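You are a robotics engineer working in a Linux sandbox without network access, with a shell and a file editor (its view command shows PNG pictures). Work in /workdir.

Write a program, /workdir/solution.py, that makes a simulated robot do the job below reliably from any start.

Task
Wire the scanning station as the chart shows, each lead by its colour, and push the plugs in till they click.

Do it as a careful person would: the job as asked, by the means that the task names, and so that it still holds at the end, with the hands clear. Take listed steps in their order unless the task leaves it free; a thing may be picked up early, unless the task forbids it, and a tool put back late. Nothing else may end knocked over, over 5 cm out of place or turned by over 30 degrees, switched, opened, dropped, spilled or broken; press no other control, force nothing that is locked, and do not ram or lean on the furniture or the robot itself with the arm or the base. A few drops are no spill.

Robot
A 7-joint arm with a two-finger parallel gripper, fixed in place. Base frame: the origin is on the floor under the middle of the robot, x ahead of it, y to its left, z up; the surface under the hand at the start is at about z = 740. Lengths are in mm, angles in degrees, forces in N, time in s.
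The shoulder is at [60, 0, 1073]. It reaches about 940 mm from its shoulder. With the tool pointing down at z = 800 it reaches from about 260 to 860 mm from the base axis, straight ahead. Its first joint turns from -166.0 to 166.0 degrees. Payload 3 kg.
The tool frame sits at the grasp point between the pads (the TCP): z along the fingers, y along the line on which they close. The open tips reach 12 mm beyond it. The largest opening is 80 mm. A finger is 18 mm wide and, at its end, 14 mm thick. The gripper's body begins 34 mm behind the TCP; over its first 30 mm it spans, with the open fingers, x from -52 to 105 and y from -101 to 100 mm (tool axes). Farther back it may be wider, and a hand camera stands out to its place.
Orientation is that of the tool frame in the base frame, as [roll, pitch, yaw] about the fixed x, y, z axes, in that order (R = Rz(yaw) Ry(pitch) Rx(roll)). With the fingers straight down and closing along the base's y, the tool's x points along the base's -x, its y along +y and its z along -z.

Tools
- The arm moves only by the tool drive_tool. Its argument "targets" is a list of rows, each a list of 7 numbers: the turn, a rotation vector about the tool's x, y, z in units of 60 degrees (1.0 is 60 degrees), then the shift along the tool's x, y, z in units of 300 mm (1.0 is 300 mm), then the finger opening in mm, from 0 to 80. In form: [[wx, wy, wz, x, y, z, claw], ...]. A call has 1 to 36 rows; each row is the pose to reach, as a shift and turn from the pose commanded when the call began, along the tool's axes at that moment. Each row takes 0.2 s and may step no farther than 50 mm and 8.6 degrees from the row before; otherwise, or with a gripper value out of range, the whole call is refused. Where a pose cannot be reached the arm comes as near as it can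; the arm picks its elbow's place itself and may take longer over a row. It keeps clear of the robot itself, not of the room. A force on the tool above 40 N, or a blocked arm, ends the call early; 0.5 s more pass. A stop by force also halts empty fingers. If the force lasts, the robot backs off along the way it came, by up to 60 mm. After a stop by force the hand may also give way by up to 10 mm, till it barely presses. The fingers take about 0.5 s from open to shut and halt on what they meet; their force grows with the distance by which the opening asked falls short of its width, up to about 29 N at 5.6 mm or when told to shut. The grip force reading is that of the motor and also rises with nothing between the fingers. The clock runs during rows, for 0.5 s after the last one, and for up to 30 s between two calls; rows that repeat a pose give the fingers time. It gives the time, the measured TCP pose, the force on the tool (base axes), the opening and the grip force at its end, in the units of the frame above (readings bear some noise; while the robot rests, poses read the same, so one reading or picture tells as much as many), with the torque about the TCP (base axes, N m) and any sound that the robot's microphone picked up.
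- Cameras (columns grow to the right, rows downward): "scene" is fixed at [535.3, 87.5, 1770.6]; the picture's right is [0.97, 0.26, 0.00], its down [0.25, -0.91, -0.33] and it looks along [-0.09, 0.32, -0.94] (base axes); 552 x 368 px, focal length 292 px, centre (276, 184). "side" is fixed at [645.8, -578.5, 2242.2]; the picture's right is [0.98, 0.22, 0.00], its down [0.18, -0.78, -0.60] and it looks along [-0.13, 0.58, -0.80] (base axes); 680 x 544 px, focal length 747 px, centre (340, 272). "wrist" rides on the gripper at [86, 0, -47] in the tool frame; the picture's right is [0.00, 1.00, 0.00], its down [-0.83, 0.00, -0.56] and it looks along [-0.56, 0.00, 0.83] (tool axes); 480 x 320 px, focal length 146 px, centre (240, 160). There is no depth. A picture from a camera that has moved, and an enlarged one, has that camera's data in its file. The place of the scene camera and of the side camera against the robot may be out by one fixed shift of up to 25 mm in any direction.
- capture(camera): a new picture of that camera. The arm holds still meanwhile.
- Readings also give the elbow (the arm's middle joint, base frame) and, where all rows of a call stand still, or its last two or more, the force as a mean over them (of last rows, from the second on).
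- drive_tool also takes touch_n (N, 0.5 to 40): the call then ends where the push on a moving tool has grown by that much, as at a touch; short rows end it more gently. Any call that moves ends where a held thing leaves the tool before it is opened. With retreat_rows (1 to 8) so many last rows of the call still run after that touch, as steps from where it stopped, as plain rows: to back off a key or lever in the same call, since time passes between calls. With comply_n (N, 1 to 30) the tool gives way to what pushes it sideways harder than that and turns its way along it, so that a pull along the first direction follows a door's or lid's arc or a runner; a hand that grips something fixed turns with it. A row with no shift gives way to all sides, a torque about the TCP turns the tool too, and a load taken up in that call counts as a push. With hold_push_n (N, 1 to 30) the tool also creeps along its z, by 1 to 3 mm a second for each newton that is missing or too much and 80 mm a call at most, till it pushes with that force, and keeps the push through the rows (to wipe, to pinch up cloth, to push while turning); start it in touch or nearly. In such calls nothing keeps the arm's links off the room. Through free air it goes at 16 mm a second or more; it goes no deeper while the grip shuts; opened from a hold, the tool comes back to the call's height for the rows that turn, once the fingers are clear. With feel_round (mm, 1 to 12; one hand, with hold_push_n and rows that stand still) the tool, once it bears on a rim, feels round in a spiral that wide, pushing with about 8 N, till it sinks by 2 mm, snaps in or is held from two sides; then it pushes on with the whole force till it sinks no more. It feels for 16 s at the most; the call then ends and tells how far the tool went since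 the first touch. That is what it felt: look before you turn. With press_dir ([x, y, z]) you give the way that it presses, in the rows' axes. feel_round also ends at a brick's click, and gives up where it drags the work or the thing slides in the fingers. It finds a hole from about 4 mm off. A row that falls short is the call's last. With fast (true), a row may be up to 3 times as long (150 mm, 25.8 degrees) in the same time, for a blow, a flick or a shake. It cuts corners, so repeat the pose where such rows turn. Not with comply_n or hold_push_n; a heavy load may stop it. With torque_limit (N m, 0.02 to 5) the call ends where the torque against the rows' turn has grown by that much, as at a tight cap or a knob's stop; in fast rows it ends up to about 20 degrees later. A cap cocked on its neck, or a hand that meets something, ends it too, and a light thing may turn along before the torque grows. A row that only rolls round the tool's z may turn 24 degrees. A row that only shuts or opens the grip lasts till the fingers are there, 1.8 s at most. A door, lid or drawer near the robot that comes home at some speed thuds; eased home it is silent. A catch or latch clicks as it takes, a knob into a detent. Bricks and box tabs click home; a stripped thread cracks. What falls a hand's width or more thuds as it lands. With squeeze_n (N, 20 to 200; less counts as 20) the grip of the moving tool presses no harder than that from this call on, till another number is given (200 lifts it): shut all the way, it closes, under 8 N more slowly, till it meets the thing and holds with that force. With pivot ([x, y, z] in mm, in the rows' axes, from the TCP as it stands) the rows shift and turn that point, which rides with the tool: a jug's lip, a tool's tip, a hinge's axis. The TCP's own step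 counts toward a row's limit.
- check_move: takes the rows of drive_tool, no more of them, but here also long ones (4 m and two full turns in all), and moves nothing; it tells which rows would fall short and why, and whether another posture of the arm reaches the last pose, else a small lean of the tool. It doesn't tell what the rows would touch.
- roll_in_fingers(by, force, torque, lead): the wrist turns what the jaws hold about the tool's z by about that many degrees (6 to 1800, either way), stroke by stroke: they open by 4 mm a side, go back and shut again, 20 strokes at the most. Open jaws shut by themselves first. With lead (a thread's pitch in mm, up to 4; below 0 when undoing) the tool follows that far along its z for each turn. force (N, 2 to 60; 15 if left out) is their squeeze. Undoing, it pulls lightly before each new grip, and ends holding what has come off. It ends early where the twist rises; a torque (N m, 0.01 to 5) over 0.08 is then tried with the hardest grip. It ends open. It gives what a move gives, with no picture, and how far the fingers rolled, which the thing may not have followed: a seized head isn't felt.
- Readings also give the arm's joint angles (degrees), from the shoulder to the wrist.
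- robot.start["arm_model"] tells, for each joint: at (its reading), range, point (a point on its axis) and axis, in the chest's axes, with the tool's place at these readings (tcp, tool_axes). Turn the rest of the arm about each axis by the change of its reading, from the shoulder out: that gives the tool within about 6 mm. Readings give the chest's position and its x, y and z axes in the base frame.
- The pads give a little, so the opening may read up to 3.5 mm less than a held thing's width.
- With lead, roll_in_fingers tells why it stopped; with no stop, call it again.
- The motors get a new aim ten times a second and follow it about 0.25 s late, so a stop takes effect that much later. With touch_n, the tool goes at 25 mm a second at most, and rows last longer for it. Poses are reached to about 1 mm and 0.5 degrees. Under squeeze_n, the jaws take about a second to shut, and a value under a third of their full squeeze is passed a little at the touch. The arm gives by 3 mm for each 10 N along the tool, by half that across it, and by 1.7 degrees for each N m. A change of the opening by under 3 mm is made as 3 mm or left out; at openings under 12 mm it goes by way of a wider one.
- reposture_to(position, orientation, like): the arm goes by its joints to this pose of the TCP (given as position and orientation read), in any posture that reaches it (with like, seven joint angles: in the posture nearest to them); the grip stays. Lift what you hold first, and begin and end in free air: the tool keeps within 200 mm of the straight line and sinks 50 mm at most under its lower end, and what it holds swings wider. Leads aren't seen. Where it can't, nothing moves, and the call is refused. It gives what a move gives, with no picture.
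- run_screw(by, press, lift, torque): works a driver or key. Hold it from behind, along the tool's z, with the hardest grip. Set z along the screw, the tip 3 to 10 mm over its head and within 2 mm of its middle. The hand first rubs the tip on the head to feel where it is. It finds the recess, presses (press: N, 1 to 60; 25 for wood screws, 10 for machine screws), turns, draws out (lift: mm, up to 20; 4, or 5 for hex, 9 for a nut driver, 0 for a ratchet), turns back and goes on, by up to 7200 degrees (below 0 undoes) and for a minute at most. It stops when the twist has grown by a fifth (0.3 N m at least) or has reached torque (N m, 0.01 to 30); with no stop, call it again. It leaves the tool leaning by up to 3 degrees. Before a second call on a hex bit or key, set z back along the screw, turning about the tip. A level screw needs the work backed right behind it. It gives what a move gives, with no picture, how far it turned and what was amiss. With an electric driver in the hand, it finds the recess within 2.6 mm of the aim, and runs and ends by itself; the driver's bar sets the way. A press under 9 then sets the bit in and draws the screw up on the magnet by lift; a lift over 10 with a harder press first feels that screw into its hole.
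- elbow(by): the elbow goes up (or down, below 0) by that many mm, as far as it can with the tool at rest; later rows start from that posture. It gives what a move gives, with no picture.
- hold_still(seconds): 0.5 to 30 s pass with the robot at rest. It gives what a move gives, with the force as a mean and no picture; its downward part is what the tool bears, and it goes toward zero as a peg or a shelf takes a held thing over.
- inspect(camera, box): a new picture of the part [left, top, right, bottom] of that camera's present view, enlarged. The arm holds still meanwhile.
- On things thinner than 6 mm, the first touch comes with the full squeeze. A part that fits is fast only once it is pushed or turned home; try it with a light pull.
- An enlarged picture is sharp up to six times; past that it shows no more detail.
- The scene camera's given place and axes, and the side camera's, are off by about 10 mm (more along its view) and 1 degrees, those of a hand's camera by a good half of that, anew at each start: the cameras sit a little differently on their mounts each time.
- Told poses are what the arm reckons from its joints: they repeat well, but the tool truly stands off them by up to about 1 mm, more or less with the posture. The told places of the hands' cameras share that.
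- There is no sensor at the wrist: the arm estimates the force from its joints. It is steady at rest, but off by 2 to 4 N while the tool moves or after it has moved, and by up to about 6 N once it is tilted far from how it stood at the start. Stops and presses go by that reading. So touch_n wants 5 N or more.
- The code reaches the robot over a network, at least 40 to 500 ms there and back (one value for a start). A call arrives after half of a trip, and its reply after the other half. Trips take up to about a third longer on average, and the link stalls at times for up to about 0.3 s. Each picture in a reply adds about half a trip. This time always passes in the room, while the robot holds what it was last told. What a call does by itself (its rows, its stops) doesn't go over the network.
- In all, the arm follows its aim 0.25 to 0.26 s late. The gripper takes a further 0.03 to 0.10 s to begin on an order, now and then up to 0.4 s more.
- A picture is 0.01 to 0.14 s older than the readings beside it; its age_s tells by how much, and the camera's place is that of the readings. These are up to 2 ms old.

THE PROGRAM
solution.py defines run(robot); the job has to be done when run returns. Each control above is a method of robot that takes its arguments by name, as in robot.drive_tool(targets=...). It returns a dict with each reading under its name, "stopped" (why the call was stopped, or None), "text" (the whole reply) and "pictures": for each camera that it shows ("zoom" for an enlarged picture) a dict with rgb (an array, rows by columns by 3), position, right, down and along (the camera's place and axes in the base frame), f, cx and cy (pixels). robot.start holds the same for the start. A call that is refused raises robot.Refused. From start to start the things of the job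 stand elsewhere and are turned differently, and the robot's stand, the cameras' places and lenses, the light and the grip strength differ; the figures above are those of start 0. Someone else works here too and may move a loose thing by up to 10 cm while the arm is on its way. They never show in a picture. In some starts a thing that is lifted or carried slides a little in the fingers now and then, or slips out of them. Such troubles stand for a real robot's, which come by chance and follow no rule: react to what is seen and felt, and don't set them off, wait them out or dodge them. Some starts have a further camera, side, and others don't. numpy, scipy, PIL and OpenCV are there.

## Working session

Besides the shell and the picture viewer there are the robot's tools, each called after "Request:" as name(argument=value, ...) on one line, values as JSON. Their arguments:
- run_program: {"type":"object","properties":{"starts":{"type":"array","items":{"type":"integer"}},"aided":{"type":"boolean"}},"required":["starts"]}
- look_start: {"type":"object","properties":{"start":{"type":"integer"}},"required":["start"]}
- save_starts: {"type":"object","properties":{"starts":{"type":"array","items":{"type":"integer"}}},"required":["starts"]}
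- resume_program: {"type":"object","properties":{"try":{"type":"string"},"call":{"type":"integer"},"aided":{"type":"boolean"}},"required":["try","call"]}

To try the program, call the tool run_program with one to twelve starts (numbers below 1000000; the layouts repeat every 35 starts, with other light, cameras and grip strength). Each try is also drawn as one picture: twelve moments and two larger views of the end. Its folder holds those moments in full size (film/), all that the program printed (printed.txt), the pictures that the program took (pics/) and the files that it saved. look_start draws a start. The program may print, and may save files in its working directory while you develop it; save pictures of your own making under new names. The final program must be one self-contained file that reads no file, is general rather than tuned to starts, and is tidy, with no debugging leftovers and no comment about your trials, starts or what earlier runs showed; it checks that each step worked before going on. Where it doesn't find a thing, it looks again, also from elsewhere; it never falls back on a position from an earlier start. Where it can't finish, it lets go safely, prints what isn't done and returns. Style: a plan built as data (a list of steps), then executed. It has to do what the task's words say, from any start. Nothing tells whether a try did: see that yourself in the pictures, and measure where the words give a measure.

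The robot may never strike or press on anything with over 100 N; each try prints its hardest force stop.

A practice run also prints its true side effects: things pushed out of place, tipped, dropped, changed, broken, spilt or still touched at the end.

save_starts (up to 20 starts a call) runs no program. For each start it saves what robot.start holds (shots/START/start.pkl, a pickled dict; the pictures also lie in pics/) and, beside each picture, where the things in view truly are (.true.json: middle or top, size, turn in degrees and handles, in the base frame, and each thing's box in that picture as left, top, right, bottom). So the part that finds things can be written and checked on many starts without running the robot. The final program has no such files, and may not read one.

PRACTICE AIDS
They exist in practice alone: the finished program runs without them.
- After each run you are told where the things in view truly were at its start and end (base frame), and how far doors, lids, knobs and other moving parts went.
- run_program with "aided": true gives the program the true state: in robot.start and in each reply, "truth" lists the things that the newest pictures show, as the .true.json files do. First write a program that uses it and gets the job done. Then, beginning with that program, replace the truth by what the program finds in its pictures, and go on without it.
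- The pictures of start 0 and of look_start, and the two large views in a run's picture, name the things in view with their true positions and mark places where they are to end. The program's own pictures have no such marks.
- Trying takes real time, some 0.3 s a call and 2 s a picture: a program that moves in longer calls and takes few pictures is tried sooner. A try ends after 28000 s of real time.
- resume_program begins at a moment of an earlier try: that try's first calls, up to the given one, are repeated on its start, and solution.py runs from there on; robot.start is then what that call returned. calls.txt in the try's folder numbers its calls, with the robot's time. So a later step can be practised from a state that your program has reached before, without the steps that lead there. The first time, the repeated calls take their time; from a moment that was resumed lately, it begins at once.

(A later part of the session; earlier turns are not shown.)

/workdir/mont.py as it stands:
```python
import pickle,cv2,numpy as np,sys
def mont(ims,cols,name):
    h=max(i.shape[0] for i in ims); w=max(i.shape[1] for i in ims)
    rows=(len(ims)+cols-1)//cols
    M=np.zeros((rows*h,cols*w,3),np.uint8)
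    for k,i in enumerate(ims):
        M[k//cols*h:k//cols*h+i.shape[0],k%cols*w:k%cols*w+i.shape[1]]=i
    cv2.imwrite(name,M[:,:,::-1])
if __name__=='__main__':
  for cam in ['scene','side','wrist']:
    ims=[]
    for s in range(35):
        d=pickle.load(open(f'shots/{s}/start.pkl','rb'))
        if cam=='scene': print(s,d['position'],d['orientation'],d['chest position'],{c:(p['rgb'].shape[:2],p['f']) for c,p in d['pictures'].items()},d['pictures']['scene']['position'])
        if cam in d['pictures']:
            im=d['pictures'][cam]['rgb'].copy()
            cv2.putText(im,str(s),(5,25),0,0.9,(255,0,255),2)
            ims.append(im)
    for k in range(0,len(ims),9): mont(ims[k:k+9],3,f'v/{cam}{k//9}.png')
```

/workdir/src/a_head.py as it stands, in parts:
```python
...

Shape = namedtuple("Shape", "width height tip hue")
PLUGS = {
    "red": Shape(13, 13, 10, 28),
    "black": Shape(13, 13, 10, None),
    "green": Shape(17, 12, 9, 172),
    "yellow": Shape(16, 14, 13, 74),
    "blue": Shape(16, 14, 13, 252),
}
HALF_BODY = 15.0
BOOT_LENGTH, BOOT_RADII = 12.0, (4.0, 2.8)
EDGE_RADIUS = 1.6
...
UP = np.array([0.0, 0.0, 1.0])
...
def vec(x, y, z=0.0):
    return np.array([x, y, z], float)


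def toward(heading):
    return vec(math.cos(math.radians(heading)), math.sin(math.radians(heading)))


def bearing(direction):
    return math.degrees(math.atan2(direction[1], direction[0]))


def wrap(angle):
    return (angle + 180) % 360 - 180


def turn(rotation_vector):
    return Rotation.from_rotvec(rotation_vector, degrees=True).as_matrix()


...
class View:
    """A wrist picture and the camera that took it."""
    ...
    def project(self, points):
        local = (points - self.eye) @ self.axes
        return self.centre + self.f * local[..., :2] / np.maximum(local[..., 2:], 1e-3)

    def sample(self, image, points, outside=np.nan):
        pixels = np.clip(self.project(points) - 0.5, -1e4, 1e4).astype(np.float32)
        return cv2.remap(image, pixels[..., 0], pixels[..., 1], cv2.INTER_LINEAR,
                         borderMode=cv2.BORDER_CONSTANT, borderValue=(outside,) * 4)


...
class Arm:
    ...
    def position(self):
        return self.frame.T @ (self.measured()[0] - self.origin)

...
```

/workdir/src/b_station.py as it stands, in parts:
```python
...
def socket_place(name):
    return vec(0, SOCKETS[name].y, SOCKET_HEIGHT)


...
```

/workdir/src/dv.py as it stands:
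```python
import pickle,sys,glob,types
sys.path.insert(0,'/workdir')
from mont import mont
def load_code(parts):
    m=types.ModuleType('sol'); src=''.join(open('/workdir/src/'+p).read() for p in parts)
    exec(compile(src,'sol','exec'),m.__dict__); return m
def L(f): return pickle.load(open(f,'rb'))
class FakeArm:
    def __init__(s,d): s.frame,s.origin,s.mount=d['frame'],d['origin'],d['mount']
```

View /workdir/v/s.png

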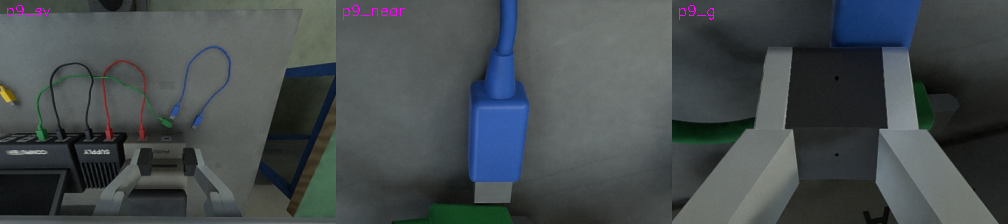

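```bash
cd /workdir/src && cat > c_vision.py <<'EOF'
# ---------------------------------------------------------------- seeing the leads

Plug = namedtuple("Plug", "colour position axes on_side")      # x of the axes points to the tip


def white_balance(view):
    grey = np.median(view.rgb.reshape(-1, 3), 0) + 1
    return grey.mean() / grey


def paint(view, white):
    """Add two maps for each colour to a view: where it shows (0 to 1), and how strongly."""
    rgb = cv2.GaussianBlur(view.rgb, (0, 0), 0.7) * white
    warm, sunny = rgb[..., 0] - rgb[..., 1], (rgb[..., 0] + rgb[..., 1] - 2 * rgb[..., 2]) / 3 ** 0.5
    view.masks, view.strengths = {}, {}
    for colour, shape in PLUGS.items():
        if shape.hue is not None:
            cos, sin, _ = toward(shape.hue).tolist()
            on, off = warm * cos + sunny * sin, abs(sunny * cos - warm * sin)
            pure = on - 2.2 * np.maximum(off - 0.12 * on, 0)
            view.masks[colour] = np.clip(pure / (rgb.sum(2) + 30) * 8 - 0.6, 0, 1)
            view.strengths[colour] = on
    coloured = np.max(list(view.masks.values()), 0)
    light = rgb.max(2) + 10
    size = int(np.clip(28 * view.f / max(view.eye[2], 100), 9, 151))
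    bench = cv2.morphologyEx(cv2.blur(light, (size // 5, size // 5)), cv2.MORPH_CLOSE, np.ones((size, size)))
    view.masks["black"] = np.clip((0.76 - light / bench) / 0.14, 0, 1) * np.clip(1 - 3 * coloured, 0, 1)
    view.strengths["black"] = -np.log(light)
    view.coloured = coloured
    return view


def plug_pattern(shape):
    """Weights on a millimetre grid that answer to a plug seen from above."""
    along, across = np.meshgrid(np.arange(-28, 29), abs(np.arange(-16, 17)))
    narrow, wide = min(shape[:2]) / 2, max(shape[:2]) / 2
    body, boot = abs(along) < HALF_BODY, (along < -HALF_BODY - 1) & (along >= -27)
    zones = [(1.0, body & (across < narrow)),
             (-0.6, body & (across > wide + 2.5) & (across < wide + 7)),
             (-0.35, (along > HALF_BODY + 1) & (along < 26) & (across < narrow)),
             (0.3, boot & (across < 3)),
             (-0.2, boot & (across > 5) & (across < 10))]
    return sum(weight * zone / zone.sum() for weight, zone in zones).astype(np.float32)


def grid(centre, heading, half_length, half_width):
    along, across = np.meshgrid(np.arange(-half_length, half_length + 1), np.arange(-half_width, half_width + 1))
    return centre + along[..., None] * toward(heading) + across[..., None] * toward(heading + 90)


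def spot_plugs(view, colour, centre, half_length, half_width):
    """Loose plugs of a colour in a part of the bench: a list of (score, plug)."""
    shape = PLUGS[colour]
    own = view.masks[colour]
    hidden = np.max([mask for other, mask in view.masks.items() if other != colour], 0)
    layers = np.dstack([own, hidden])
    pattern = plug_pattern(shape)
    area = grid(centre * [1, 1, 0] + UP * 8, 0, half_length, half_width)
    thick = cv2.GaussianBlur(view.sample(own, area, 0.0), (0, 0), 4.5)
    peaks = (thick > 0.47) & (thick == cv2.dilate(thick, np.ones((13, 13))))
    found = []
    for peak in area[peaks]:
        best = (0.0,)
        for heading in range(0, 360, 6):
            patch = grid(peak, heading, 40, 22)
            seen, covered = cv2.split(view.sample(layers, patch, 0.0))
            score = (cv2.matchTemplate(seen, pattern, cv2.TM_CCORR)
                     + 0.5 * cv2.matchTemplate(covered * (1 - seen), pattern.clip(0), cv2.TM_CCORR))
            row, column = np.unravel_index(score.argmax(), score.shape)
            if score.max() > best[0]:
                middle = patch[row + 16, column + 28] * [1, 1, 0] + UP * shape.height / 2
                best = (float(score.max()), Plug(colour, middle, turn(UP * heading), False))
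        found.append(best)
    return [entry for entry in found if entry[0] > 0.8]


def outline(plug, eye):
    """Points on a plug's outline and their outward normals, in the plug's own axes."""
    eye = plug.axes.T @ (eye - plug.position)
    width, height = PLUGS[plug.colour][:2][::-1 if plug.on_side else 1]
    core = vec(HALF_BODY, width / 2, height / 2) - EDGE_RADIUS
    points, normals = [], []
    for axis, first, second in itertools.product(range(3), (-1, 1), (-1, 1)):
        middle = np.insert([first, second], axis, 0) * core
        if np.sum((np.sign(middle) * eye > core + EDGE_RADIUS)) != 1:
            continue
        for offset in np.linspace(-1, 1, int(core[axis] * 1.4) + 1) * (core[axis] - 0.4):
            point = middle + offset * np.eye(3)[axis]
            normal = np.cross(np.eye(3)[axis], point - eye)
            normal *= np.sign(normal @ middle) / np.linalg.norm(normal)
            points.append(point + EDGE_RADIUS * normal)
            normals.append(normal)
    on_body = len(points)
    for share, side in itertools.product(np.linspace(0.15, 0.85, 6), (-1, 1)):
        point = vec(-HALF_BODY - BOOT_LENGTH * share, 0)
        normal = side * np.cross([1, 0, 0], point - eye)
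        normal /= np.linalg.norm(normal)
        points.append(point + normal * np.interp(share, (0, 1), BOOT_RADII))
        normals.append(normal)
    points, normals = np.array(points), np.array(normals)

    rays = points + 0.8 * normals - eye
    rays /= np.linalg.norm(rays, axis=1, keepdims=True)
    walls = (np.array([-1, 1])[:, None, None] * (core + 0.7 * EDGE_RADIUS) - eye) / (rays + 1e-9)
    hits_body = walls.min(0).max(1) < walls.max(0).min(1)
    tail = np.array([vec(-HALF_BODY - back, 0) for back in range(1, 22, 2)]) - eye
    hits_tail = np.linalg.norm(np.cross(tail, rays[:, None]), axis=2).min(1) < BOOT_RADII[0] + 0.3
    free = ~np.r_[hits_tail[:on_body], hits_body[on_body:]]
    return points[free], normals[free], eye


def find_edges(view, plug, search, step=0.1):
    """For each point of the outline: how far outside it the picture has an edge, and how clear a one."""
    points, normals, eye = outline(plug, view.eye)
    offsets = np.arange(-search - 0.8, search + 0.81, step)
    tangents = np.cross(normals, points - eye)
    tangents /= np.linalg.norm(tangents, axis=1, keepdims=True)
    black = plug.colour == "black"
    layers = np.dstack([view.strengths[plug.colour], view.coloured if black else view.masks[plug.colour]])
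    lines = points[:, None] + normals[:, None] * offsets[:, None]
    profile = np.mean([view.sample(layers, plug.position + (lines + shift * tangents[:, None]) @ plug.axes.T)
                       for shift in (-0.5, 0, 0.5)], 0)
    strength, mask = np.moveaxis(np.nan_to_num(profile), 2, 0)
    blur = max(0.8 * np.linalg.norm(eye) / view.f, 0.12) / step
    fall = -2.5 * blur * ndimage.gaussian_filter1d(strength, blur, axis=1, order=1, mode="nearest")[:, 7:-7]
    inner, outer, offsets = mask[:, :-14], mask[:, 14:], offsets[7:-7]
    if black:
        clarity = np.maximum(fall, -0.4 * fall) * (1 - inner) / 0.3
    else:
        clarity = fall / (strength[:, :-14].clip(0) + 8) * np.clip(inner - outer, 0, 1) / 0.45
    clarity[np.isnan(profile).any((1, 2))] = 0
    best = (clarity * (1 - 0.4 * (offsets / search) ** 2)).argmax(1)
    slopes = np.hstack([normals, np.radians(np.cross(points, normals))])
    return slopes, offsets[best], np.clip(clarity[np.arange(len(best)), best], 0, 1)


def fit_plug(views, guess, doubt, searches=(4, 3, 2, 1.2, 0.8)):
    """Lay a plug's outline on its edges in the views: (share of the outline that fits, plug).

    doubt: how far the guess may be out, as shifts along and turns about the plug's axes.
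    """
    change, plug, stiffness = np.zeros(6), guess, np.array(doubt, float) ** -2
    for search in searches:
        slopes, offsets, clarity = map(np.concatenate, zip(*(find_edges(v, plug, search) for v in views)))
        update = np.zeros(6)
        for tolerance in (search / 2, search / 3, 0.3, 0.25):
            weights = 6 * clarity / (1 + ((offsets - slopes @ update) / tolerance) ** 2) ** 2
            update = np.linalg.solve(slopes.T @ (slopes * weights[:, None]) + np.diag(stiffness),
                                     slopes.T @ (weights * offsets) - stiffness * change)
        change += update
        plug = guess._replace(position=guess.position + guess.axes @ change[:3],
                              axes=guess.axes @ turn(change[3:]))
    return float(np.mean(clarity * (abs(offsets - slopes @ update) < 0.5))), plug


def measure_plug(views, guess):
    """The best fit among the ways in which a plug may lie where it was spotted."""
    shape = PLUGS[guess.colour]
    sight = guess.position - views[0].eye
    fits = []
    for on_side, rise in itertools.product({False, shape.width != shape.height}, (0, 6, 14)):
        level = (shape.width if on_side else shape.height) / 2 + rise
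        start = guess._replace(position=guess.position + sight * (level - guess.position[2]) / sight[2],
                               on_side=on_side)
        quality, plug = fit_plug(views, start, (5, 5, 2 + rise / 4, 2 + rise, 2 + rise, 8))
        fits.append((quality - 0.03 * on_side - 0.004 * rise, plug))
    return max(fits, key=lambda fit: fit[0])


def obstacles_round(views, plug):
    """Points of other things that stand high enough near a plug to get between the fingers."""
    floor = grid(plug.position * [1, 1, 0], 0, 50, 50)[::2, ::2]
    points = np.concatenate([floor + UP * z for z in (8, 11, 14, 18, 22, 27, 33, 40)])
    filled = np.max([np.min([view.sample(view.masks[colour], points, 0.0) for view in views], 0)
                     for colour in PLUGS], 0)
    points = points[filled > 0.5]
    local = (points - plug.position) @ plug.axes
    half = max(PLUGS[plug.colour][:2]) / 2 + 3
    return points[(abs(local[:, 1]) > half) | (abs(local[:, 0] + 5) > 26) | (local[:, 2] > half + 2)]


class Survey:
    """The bench from above: where each lead shows, and where its loose plugs lie."""

    CENTRE, HALF_LENGTH, HALF_WIDTH = vec(-152, 0), 146, 600

    def __init__(self, views):
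        self.views = views
        self.floor = grid(self.CENTRE + UP * 3, 0, self.HALF_LENGTH, self.HALF_WIDTH)
        nearest = np.argmin([abs(self.floor[..., 1] - view.eye[1]) for view in views], 0)
        self.leads = {colour: np.choose(nearest, [v.sample(v.masks[colour], self.floor, 0.0) for v in views]) > 0.4
                      for colour in PLUGS}

    def plugs(self, colour, filled):
        """The loose plugs of a colour, the clearest first. filled: sockets that hold a plug of it."""
        found = []
        for view in self.views:
            seated = [socket_place(name) - vec(HALF_BODY, 0) for name in filled]
            for score, plug in spot_plugs(view, colour, vec(-156, view.eye[1]), 142, 225):
                misses = [np.linalg.norm(view.project(place) - view.project(plug.position)) for place in seated]
                if min(misses, default=np.inf) > 20:
                    found.append((score - abs(plug.position[1] - view.eye[1]) / 2000, plug))
        kept = []
        for _, plug in sorted(found, key=lambda entry: -entry[0]):
            if all(np.linalg.norm(plug.position - other.position) > 18 for other in kept):
                kept.append(plug)
        return kept

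    def overlap(self, top, under):
        """How much of one lead is hidden where another one crosses it (mm²)."""
        below = self.leads[under].astype(np.uint8)
        bridges = np.zeros_like(below)
        for heading in range(0, 180, 10):
            stroke = cv2.line(np.zeros((25, 25), np.uint8), *(
                tuple(np.round(12 + end * toward(heading)[:2]).astype(int).tolist()) for end in (-11, 11)), 1)
            bridges |= cv2.morphologyEx(below, cv2.MORPH_CLOSE, stroke)
        return int(np.sum(bridges.astype(bool) & ~self.leads[under] & self.leads[top]))

    def clearing(self, wish, colour, usable):
        """The usable place nearest to a wish where a plug can lie free of the other leads."""
        taken = np.any([mask for other, mask in self.leads.items() if other != colour], 0)
        room = ndimage.distance_transform_edt(~cv2.dilate(taken.astype(np.uint8), np.ones((1, 37))).astype(bool))
        cost = np.linalg.norm(self.floor - wish, axis=2) + 12 * np.maximum(30 - room, 0)
        places, cost = self.floor[::5, ::5].reshape(-1, 3) * [1, 1, 0], cost[::5, ::5].ravel()
        return next(places[k] for k in cost.argsort() if -250 < places[k][0] < -90 and usable(places[k]))


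EOF
cat > t3.py <<'EOF'
from dv import *
import time
globals().update(load_code(['a_head.py','b_station.py','c_vision.py']).__dict__)
ims=[]
COL={'red':(255,0,0),'green':(0,200,0),'yellow':(255,255,0),'blue':(60,60,255),'black':(150,150,150)}
for f in sorted(glob.glob('../runs/012_*/data.dat')):
    d=L(f); arm=FakeArm(d); V=[View(p,arm) for p in d['survey']]; t0=time.time()
    white=white_balance(V[1]); S=Survey([paint(v,white) for v in V])
    im=np.zeros(S.floor.shape,np.uint8)
    for c in PLUGS: im[S.leads[c]]=COL[c]
    ims.append(im.transpose(1,0,2)[::-1,::-1].copy())
    P={c:S.plugs(c,[]) for c in PLUGS}; print(f,{c:len(p) for c,p in P.items()},round(time.time()-t0,1),{(a,b):S.overlap(a,b) for a in PLUGS for b in PLUGS if a!=b and S.overlap(a,b)})
    for t,pics in d['close']:
        c=t['name'].split()[0]; hd=t['yaw']+90-bearing(arm.frame[:,0]); T=arm.frame.T@(t['centre']-arm.origin)+toward(hd)*(t['size'][2]/2-PLUGS[c].tip-15)
        g=min(P[c],key=lambda p:np.linalg.norm(p.position-T)); W=[paint(View(p,arm),white) for p in pics]; t0=time.time()
        sc,g2=max(spot_plugs(W[0],c,g.position,30,30),key=lambda e:e[0],default=(0,g))
        q,p=measure_plug(W,g2); ob=obstacles_round(W,p)
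        e=lambda p:f"{((p.position-T)@turn(UP*hd)).round(1)} {wrap(bearing(p.axes[:,0])-hd):.0f}"
        print(f"  {c:6s} {e(g)} | {sc:.2f} {e(g2)} | q={q:.2f} {e(p)} pitch {np.degrees(p.axes[2,0]):.1f} roll {np.degrees(p.axes[2,1]):.1f} side={p.on_side} tilt {t['tilt']} obst {len(ob)} {time.time()-t0:.1f}s")
mont(ims,1,'../v/s.png')
EOF
python t3.py
```

```text
../runs/012_start2/data.dat {'red': 3, 'black': 6, 'green': 2, 'yellow': 6, 'blue': 2} 1.9 {('red', 'black'): 225, ('red', 'green'): 45, ('black', 'red'): 71, ('black', 'green'): 82, ('black', 'yellow'): 79, ('black', 'blue'): 3, ('green', 'black'): 134, ('green', 'yellow'): 7, ('yellow', 'red'): 32, ('yellow', 'black'): 535, ('yellow', 'green'): 50}
  black  [0.1 0.7 1.3] 2 | 0.00 [0.1 0.7 1.3] 2 | q=0.86 [0.4 1.6 1.6] 0 pitch -0.6 roll 0.6 side=False tilt 90 obst 533 0.3s
  black  [ 0.4 -0.9  1.3] 2 | 0.00 [ 0.4 -0.9  1.3] 2 | q=0.87 [1.4 1.6 0. ] 0 pitch -1.0 roll 2.6 side=False tilt 90 obst 423 0.3s
  yellow [0.4 1.5 0.8] 1 | 1.30 [-0.4  2.2  0.8] 1 | q=0.94 [-0.4  1.9  0.5] -0 pitch -0.8 roll -0.6 side=False tilt 90 obst 157 0.4s
  yellow [0.6 1.7 0.8] 1 | 1.29 [0.2 2.1 0.8] 1 | q=0.95 [-0.6  1.9  0.9] 0 pitch -0.5 roll -0.0 side=False tilt 90 obst 1872 0.4s
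  green  [-0.2  0.   0.8] -2 | 1.29 [-0.8  1.4  0.8] -2 | q=0.97 [-0.4  1.4  0.7] -1 pitch -1.0 roll 0.3 side=False tilt 90 obst 471 0.4s
  red    [0.6 1.4 0.3] 3 | 1.29 [0.6 1.8 0.3] 3 | q=0.92 [0.6 1.6 0.1] -0 pitch -1.8 roll -0.2 side=False tilt 87 obst 634 0.2s
  green  [-0.  -0.   0.8] 0 | 1.30 [-0.   0.7  0.8] 0 | q=0.96 [0.2 2.  0. ] -0 pitch -0.7 roll -0.2 side=False tilt 90 obst 99 0.4s
  red    [0.6 1.2 0.3] 4 | 1.28 [1.6 2.1 0.3] -2 | q=0.92 [0.6 1.3 0.4] 0 pitch -1.5 roll -0.7 side=False tilt 88 obst 85 0.2s
  blue   [0.3 2.1 0.8] 1 | 1.29 [-0.8  1.7  0.8] 1 | q=0.97 [-1.1  1.9  0.5] -0 pitch -0.2 roll -1.0 side=False tilt 90 obst 99 0.4s
  blue   [0.1 1.6 0.8] 1 | 1.23 [0.2 1.2 0.8] 1 | q=0.96 [-0.5  1.5  0.5] 0 pitch -1.5 roll 0.7 side=False tilt 90 obst 186 0.4s
../runs/012_start28/data.dat {'red': 6, 'black': 6, 'green': 2, 'yellow': 2, 'blue': 2} 2.0 {('red', 'black'): 1226, ('red', 'blue'): 41, ('black', 'red'): 119, ('black', 'green'): 72, ('black', 'yellow'): 69, ('black', 'blue'): 115, ('green', 'red'): 30, ('green', 'black'): 297, ('yellow', 'red'): 2, ('yellow', 'black'): 253, ('yellow', 'green'): 1, ('blue', 'red'): 11, ('blue', 'black'): 860}
  black  [0.3 0.3 0.9] -1 | 1.27 [-0.9 -0.3  0.9] -1 | q=0.87 [-0.1  0.1  0.8] 1 pitch -1.4 roll 3.2 side=False tilt 90 obst 50 0.2s
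  black  [0.4 0.5 0.9] -1 | 1.20 [-0.3 -0.9  0.9] -1 | q=0.80 [-0.   0.2  0.9] 1 pitch -2.0 roll 4.1 side=False tilt 90 obst 1537 0.2s
  yellow [2.3 0.4 0.4] 2 | 1.29 [ 1.4 -0.2  0.4] 2 | q=0.93 [ 0.2 -0.6  0.9] 0 pitch -0.9 roll 0.5 side=False tilt 90 obst 284 0.4s
  yellow [2.2 1.1 0.4] 3 | 1.28 [ 2.3 -0.4  0.4] -3 | q=0.94 [0.9 0.3 0.8] -0 pitch -1.5 roll -0.1 side=False tilt 90 obst 714 0.4s
  green  [ 1.  -0.3  0.4] -1 | 1.30 [ 1.9 -1.3  0.4] -1 | q=0.88 [ 1.  -0.3  0.9] 0 pitch -1.0 roll -0.9 side=False tilt 90 obst 448 0.4s
  green  [ 2.  -1.1  0.4] -1 | 1.29 [ 1.5 -1.3  0.4] -1 | q=0.94 [2.1 0.1 0.1] 1 pitch -1.0 roll 1.5 side=False tilt 90 obst 3023 0.4s
  red    [3.2 0.5 0.9] 1 | 1.30 [ 3.2 -0.5  0.9] 1 | q=0.95 [ 1.7 -0.4  1.3] -0 pitch -0.5 roll 0.8 side=False tilt 90 obst 2126 0.2s
  blue   [ 0.7 -1.3  0.4] -2 | 1.29 [ 2.7 -1.4  0.4] -2 | q=0.96 [ 1.1 -0.9  0.5] -0 pitch -1.0 roll -0.1 side=False tilt 90 obst 2125 0.4s
  red    [ 1.9 -0.6  0.9] -0 | 1.29 [ 2.9 -0.6  0.9] -0 | q=0.97 [ 1.1 -0.8  1.4] -1 pitch -0.6 roll 0.3 side=False tilt 90 obst 2661 0.2s
  blue   [ 1.6 -1.4  0.4] -2 | 1.30 [ 1.6 -1.4  0.4] -2 | q=0.96 [ 0.7 -1.1  1. ] -0 pitch -0.5 roll -0.2 side=False tilt 90 obst 988 0.4s
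../runs/012_start8/data.dat {'red': 5, 'black': 5, 'green': 2, 'yellow': 4, 'blue': 2} 2.4 {('red', 'black'): 533, ('red', 'blue'): 143, ('black', 'red'): 143, ('black', 'green'): 23, ('black', 'yellow'): 146, ('black', 'blue'): 171, ('green', 'black'): 3, ('yellow', 'black'): 393, ('blue', 'red'): 44, ('blue', 'black'): 978}
  black  [-0.7  0.8 -0.4] 2 | 1.08 [-0.1  2.4 -0.4] -4 | q=0.85 [ 0.1  1.2 -0.2] -0 pitch -1.0 roll -1.3 side=False tilt 90 obst 13 0.3s
  black  [-0.3  0.5 -0.4] 2 | 1.20 [-0.7  3.3 -0.4] 2 | q=0.91 [ 0.5  1.2 -0.4] 0 pitch -1.1 roll 1.7 side=False tilt 90 obst 17 0.2s
  yellow [ 0.4  0.1 -0.9] 0 | 1.30 [ 1.3  1.1 -0.9] 0 | q=0.95 [ 0.6  0.9 -0.1] 0 pitch -0.2 roll -0.3 side=False tilt 90 obst 98 0.4s
  yellow [-0.2  0.6 -0.9] -1 | 1.30 [ 0.7  0.6 -0.9] -1 | q=0.95 [ 0.2  1.2 -0.1] -0 pitch -1.5 roll -0.5 side=False tilt 90 obst 101 0.4s
  green  [-1.3  1.6 -0.9] 1 | 1.30 [ 0.2  0.8 -0.9] 1 | q=0.96 [-0.2  0.5 -0.4] 0 pitch -0.8 roll 1.0 side=False tilt 90 obst 79 0.4s
  green  [ 0.2  0.1 -0.9] 1 | 1.30 [ 0.8  0.5 -0.9] 1 | q=0.97 [ 0.3  0.3 -0.8] 1 pitch -1.5 roll 1.3 side=False tilt 90 obst 460 0.4s
  red    [ 1.1  0.7 -0.4] -1 | 1.29 [ 1.1  0.6 -0.4] -1 | q=0.98 [ 0.5  0.9 -0.1] 1 pitch -0.7 roll -0.2 side=False tilt 90 obst 1260 0.2s
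  blue   [ 0.1 -0.6 -0.9] -2 | 1.30 [ 1.3  0.4 -0.9] -2 | q=0.99 [ 0.4  0.3 -0.5] -0 pitch -1.1 roll -0.4 side=False tilt 90 obst 239 0.4s
  red    [ 2.5  0.4 -0.4] -1 | 1.29 [ 2.5  0.3 -0.4] -1 | q=0.98 [ 0.9  0.5 -0.4] 0 pitch -0.8 roll -0.2 side=False tilt 90 obst 353 0.2s
  blue   [-0.9 -1.4 -0.9] -2 | 1.26 [-0.9 -0.9 -0.9] -2 | q=0.79 [-0.   0.5 -0. ] -0 pitch -1.8 roll 0.0 side=False tilt 90 obst 170 0.4s
```

View /workdir/v/s.png

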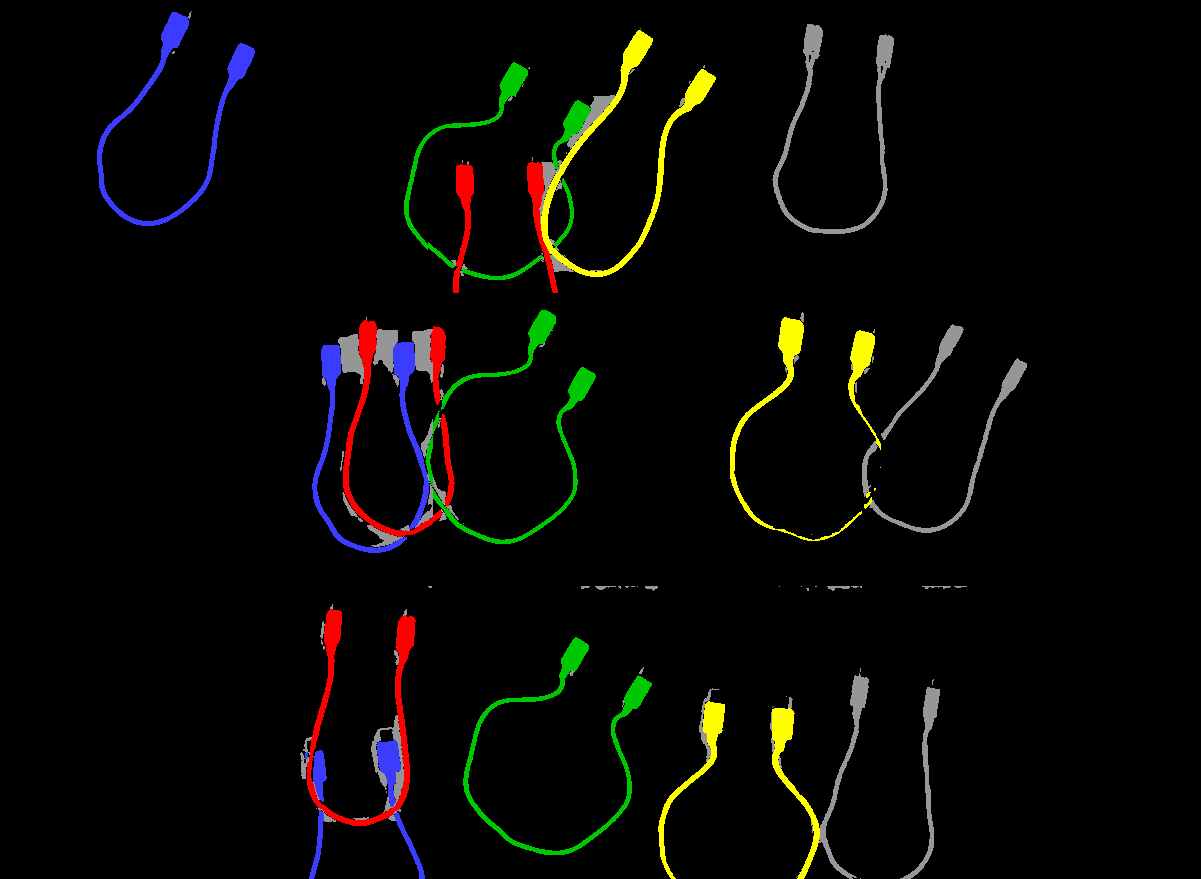

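```bash
cd /workdir/src && python - <<'EOF'
s=open('c_vision.py').read()
a=s.index('def paint('); b=s.index('def plug_pattern')
s=s[:a]+'''def paint(view, white):
    """Add two maps for each colour to a view: where it shows (0 to 1), and how strongly."""
    rgb = cv2.GaussianBlur(view.rgb, (0, 0), 0.7) * white
    warm, sunny = rgb[..., 0] - rgb[..., 1], (rgb[..., 0] + rgb[..., 1] - 2 * rgb[..., 2]) / 3 ** 0.5
    hue = np.degrees(np.arctan2(sunny, warm))
    view.coloured = np.clip(np.hypot(warm, sunny) / (np.minimum(rgb.sum(2), 400) + 30) * 9 - 0.7, 0, 1)
    view.masks, view.strengths = {}, {}
    for colour, (low, usual, high) in HUES.items():
        within = np.clip(np.minimum(wrap(hue - low), wrap(high - hue)) / 8, 0, 1)
        view.masks[colour] = view.coloured * within
        view.strengths[colour] = np.hypot(warm, sunny) * np.cos(np.radians(hue - usual))
    light = rgb.mean(2)
    cell = 5 * view.f / max(view.eye[2], 100)
    small = cv2.resize(light, None, fx=1 / cell, fy=1 / cell, interpolation=cv2.INTER_AREA)
    bench = cv2.resize(ndimage.percentile_filter(small, 60, 11), light.shape[::-1])
    view.masks["black"] = (np.clip((0.76 - (light + 5) / (bench + 5)) / 0.14, 0, 1)
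                           * np.clip(1 - 3 * cv2.dilate(view.coloured, np.ones((3, 3))), 0, 1))
    view.strengths["black"] = -np.log(rgb.max(2) + 10)
    return view


'''+s[b:]
s=s.replace('''            score = (cv2.matchTemplate(seen, pattern, cv2.TM_CCORR)
                     + 0.5 * cv2.matchTemplate(covered * (1 - seen), pattern.clip(0), cv2.TM_CCORR))
''','''            excused = cv2.matchTemplate(covered * (1 - seen), pattern.clip(0), cv2.TM_CCORR)
            score = cv2.matchTemplate(seen, pattern, cv2.TM_CCORR) + 0.5 * np.minimum(excused, 0.4)
''')
open('c_vision.py','w').write(s)
s=open('a_head.py').read()
a=s.index('Shape = named'); b=s.index('HALF_BODY =')
s=s[:a]+'''Shape = namedtuple("Shape", "width height tip")
PLUGS = {
    "red": Shape(13, 13, 10),
    "black": Shape(13, 13, 10),
    "green": Shape(17, 12, 9),
    "yellow": Shape(16, 14, 13),
    "blue": Shape(16, 14, 13),
}
HUES = {"red": (-25, 28, 50), "yellow": (52, 74, 120), "green": (130, 172, 210), "blue": (215, 252, 300)}
'''+s[b:]
open('a_head.py','w').write(s)
s=open('t3.py').read()
s=s.replace('''        print(f"  {c:6s}''','''        if c=='black' or q<.85: ims2.append(np.hstack([np.vstack([w.rgb,np.dstack([w.masks['black']]*3)*255])[::2,::2] for w in W[:2]]).astype(np.uint8))
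        if c=='black' or q<.85 or sc<1.1: print(f"  {c:6s}''').replace('ims=[]','ims=[];ims2=[]')+"mont(ims2,3,'../v/s2.png')\n"
open('t3.py','w').write(s)
EOF
python t3.py
```

```text
../runs/012_start2/data.dat {'red': 2, 'black': 3, 'green': 2, 'yellow': 5, 'blue': 2} 1.6 {('red', 'green'): 46, ('red', 'yellow'): 1, ('black', 'yellow'): 6, ('green', 'yellow'): 15, ('yellow', 'red'): 31, ('yellow', 'green'): 70}
  black  [0.  0.4 1.3] 2 | 0.95 [-5.6  2.   1.3] -4 | q=0.83 [0.3 1.7 1.7] 0 pitch -0.8 roll 0.4 side=False tilt 90 obst 406 0.2s
  black  [-0.6 -0.4  1.3] 2 | 0.91 [-13.    1.7   1.3] 2 | q=0.43 [-9.3  1.5 -0.2] 0 pitch 0.4 roll 1.3 side=False tilt 90 obst 383 0.2s
../runs/012_start28/data.dat {'red': 4, 'black': 2, 'green': 2, 'yellow': 2, 'blue': 2} 2.4 {('red', 'black'): 6, ('red', 'yellow'): 2, ('red', 'blue'): 53, ('black', 'red'): 5, ('black', 'blue'): 1, ('green', 'red'): 63, ('green', 'yellow'): 10, ('green', 'blue'): 13, ('yellow', 'red'): 10, ('yellow', 'black'): 99, ('yellow', 'green'): 5, ('blue', 'red'): 18}
  black  [0.5 0.5 0.9] -1 | 1.26 [-0.6 -0.1  0.9] -1 | q=0.84 [-0.1  0.1  0.8] 1 pitch -1.2 roll 3.2 side=False tilt 90 obst 58 0.2s
  black  [0.2 0.3 0.9] -1 | 1.26 [0.  0.  0.9] 5 | q=0.80 [-0.1  0.1  0.9] 1 pitch -1.5 roll 3.0 side=False tilt 90 obst 1349 0.3s
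../runs/012_start8/data.dat {'red': 4, 'black': 2, 'green': 2, 'yellow': 4, 'blue': 2} 2.4 {('red', 'black'): 2, ('red', 'blue'): 184, ('black', 'yellow'): 1, ('black', 'blue'): 28, ('yellow', 'black'): 105, ('blue', 'red'): 82, ('blue', 'black'): 351}
  black  [-0.7  0.9 -0.4] 2 | 1.22 [-0.1  2.1 -0.4] -4 | q=0.85 [ 0.2  1.2 -0.2] -0 pitch -1.0 roll -1.3 side=False tilt 90 obst 15 0.2s
  black  [-0.3  0.5 -0.4] 2 | 1.23 [-0.7  3.3 -0.4] 2 | q=0.91 [ 0.5  1.2 -0.4] 0 pitch -1.1 roll 1.7 side=False tilt 90 obst 18 0.2s
  blue   [-0.9 -1.4 -0.9] -2 | 1.26 [-0.9 -0.9 -0.9] -2 | q=0.79 [-0.   0.5  0. ] -0 pitch -1.9 roll 0.0 side=False tilt 90 obst 170 0.4s
```

View /workdir/v/s2.png

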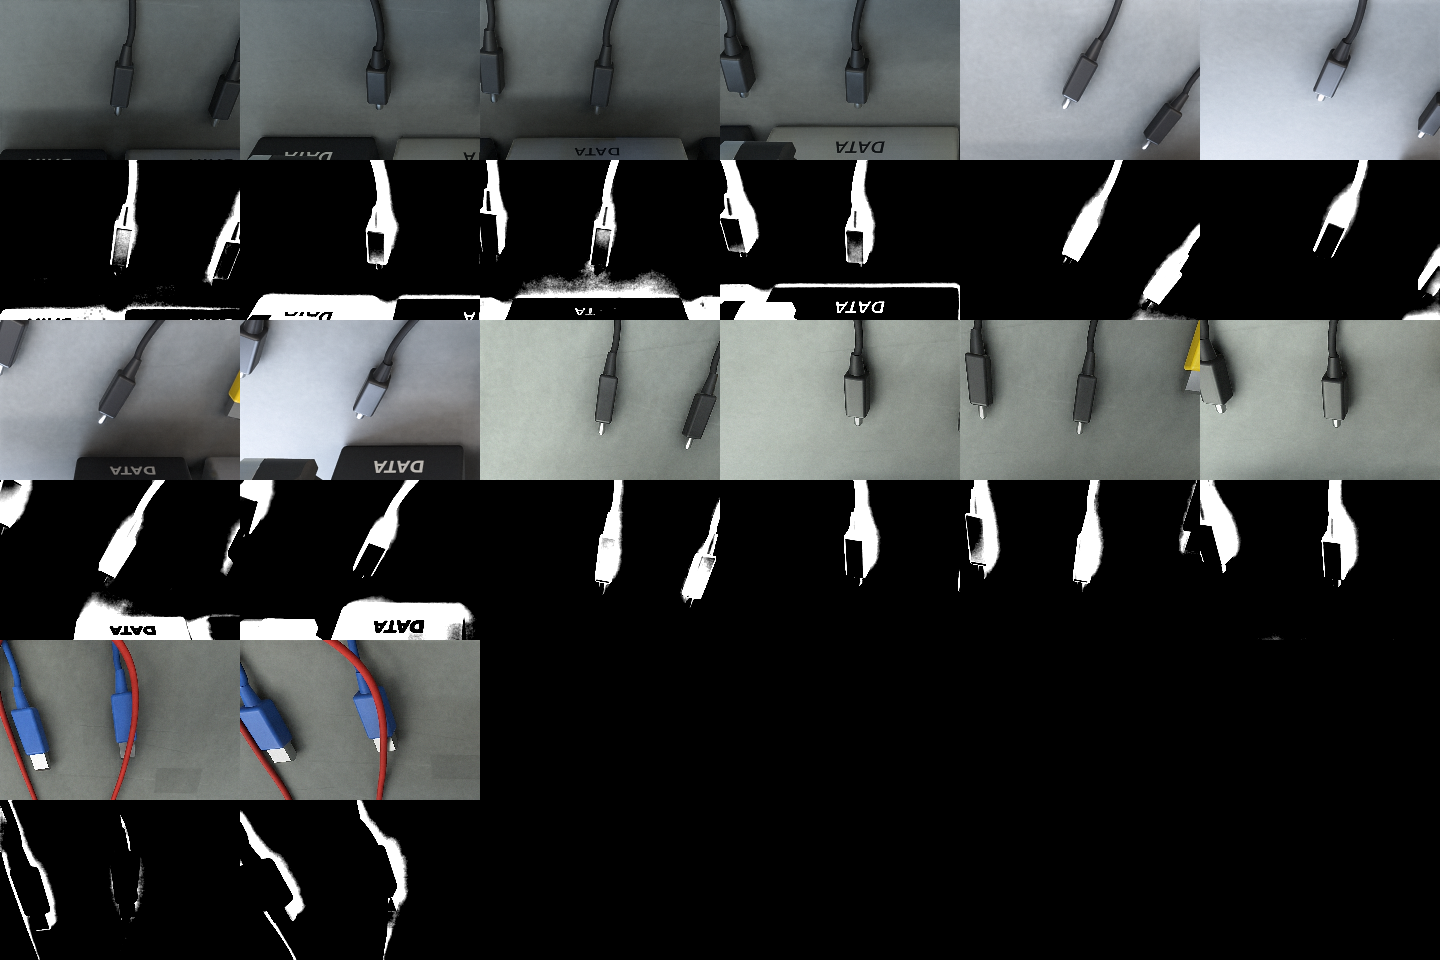

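```bash
cd /workdir/src && cat > t4.py <<'EOF'
from dv import *
globals().update(load_code(['a_head.py','b_station.py','c_vision.py']).__dict__)
for f in sorted(glob.glob('../runs/012_*/data.dat')):
    d=L(f); arm=FakeArm(d); V=[View(p,arm) for p in d['survey']]
    white=white_balance(V[1]); S=Survey([paint(v,white) for v in V])
    T=[(t['name'].split()[0],arm.frame.T@(t['centre']-arm.origin)) for t in d['truth']]
    for c in PLUGS:
        for v in V:
            for sc,p in spot_plugs(v,c,vec(-156,v.eye[1]),142,225):
                if min(np.linalg.norm(p.position-x) for n,x in T if n==c)>12: print(f[-14:-9],c,round(sc,2),p.position.round(),round(bearing(p.axes[:,0])), v.eye.round())
EOF
python t4.py
```

```text
tart2 black 0.83 [ -77. -209.    6.] -174 [-181.    1.  357.]
tart2 yellow 0.82 [-192.   50.    7.] 144 [-181.    1.  357.]
tart2 yellow 0.87 [-249.   51.    7.] -168 [-181.    1.  357.]
tart2 yellow 0.87 [-222.   57.    7.] 162 [-181.    1.  357.]
art28 red 0.84 [-110.  162.    6.] -174 [-176.  337.  356.]
art28 red 0.84 [-244.  194.    6.] 114 [-176.  337.  356.]
tart8 red 0.85 [-221.  205.    6.] 156 [-174.  337.  350.]
tart8 red 0.87 [-223.  206.    6.] 156 [-174.  337.  350.]
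tart8 red 0.86 [-212.  286.    6.] -168 [-174.  337.  350.]
tart8 red 0.83 [-219.  201.    6.] 162 [-173.   -2.  350.]
tart8 yellow 0.86 [-254. -214.    7.] -18 [-173.   -2.  350.]
tart8 yellow 0.82 [-255. -218.    7.] -18 [-173. -342.  350.]
tart8 yellow 0.81 [-302. -197.    7.] 150 [-173. -342.  350.]
```

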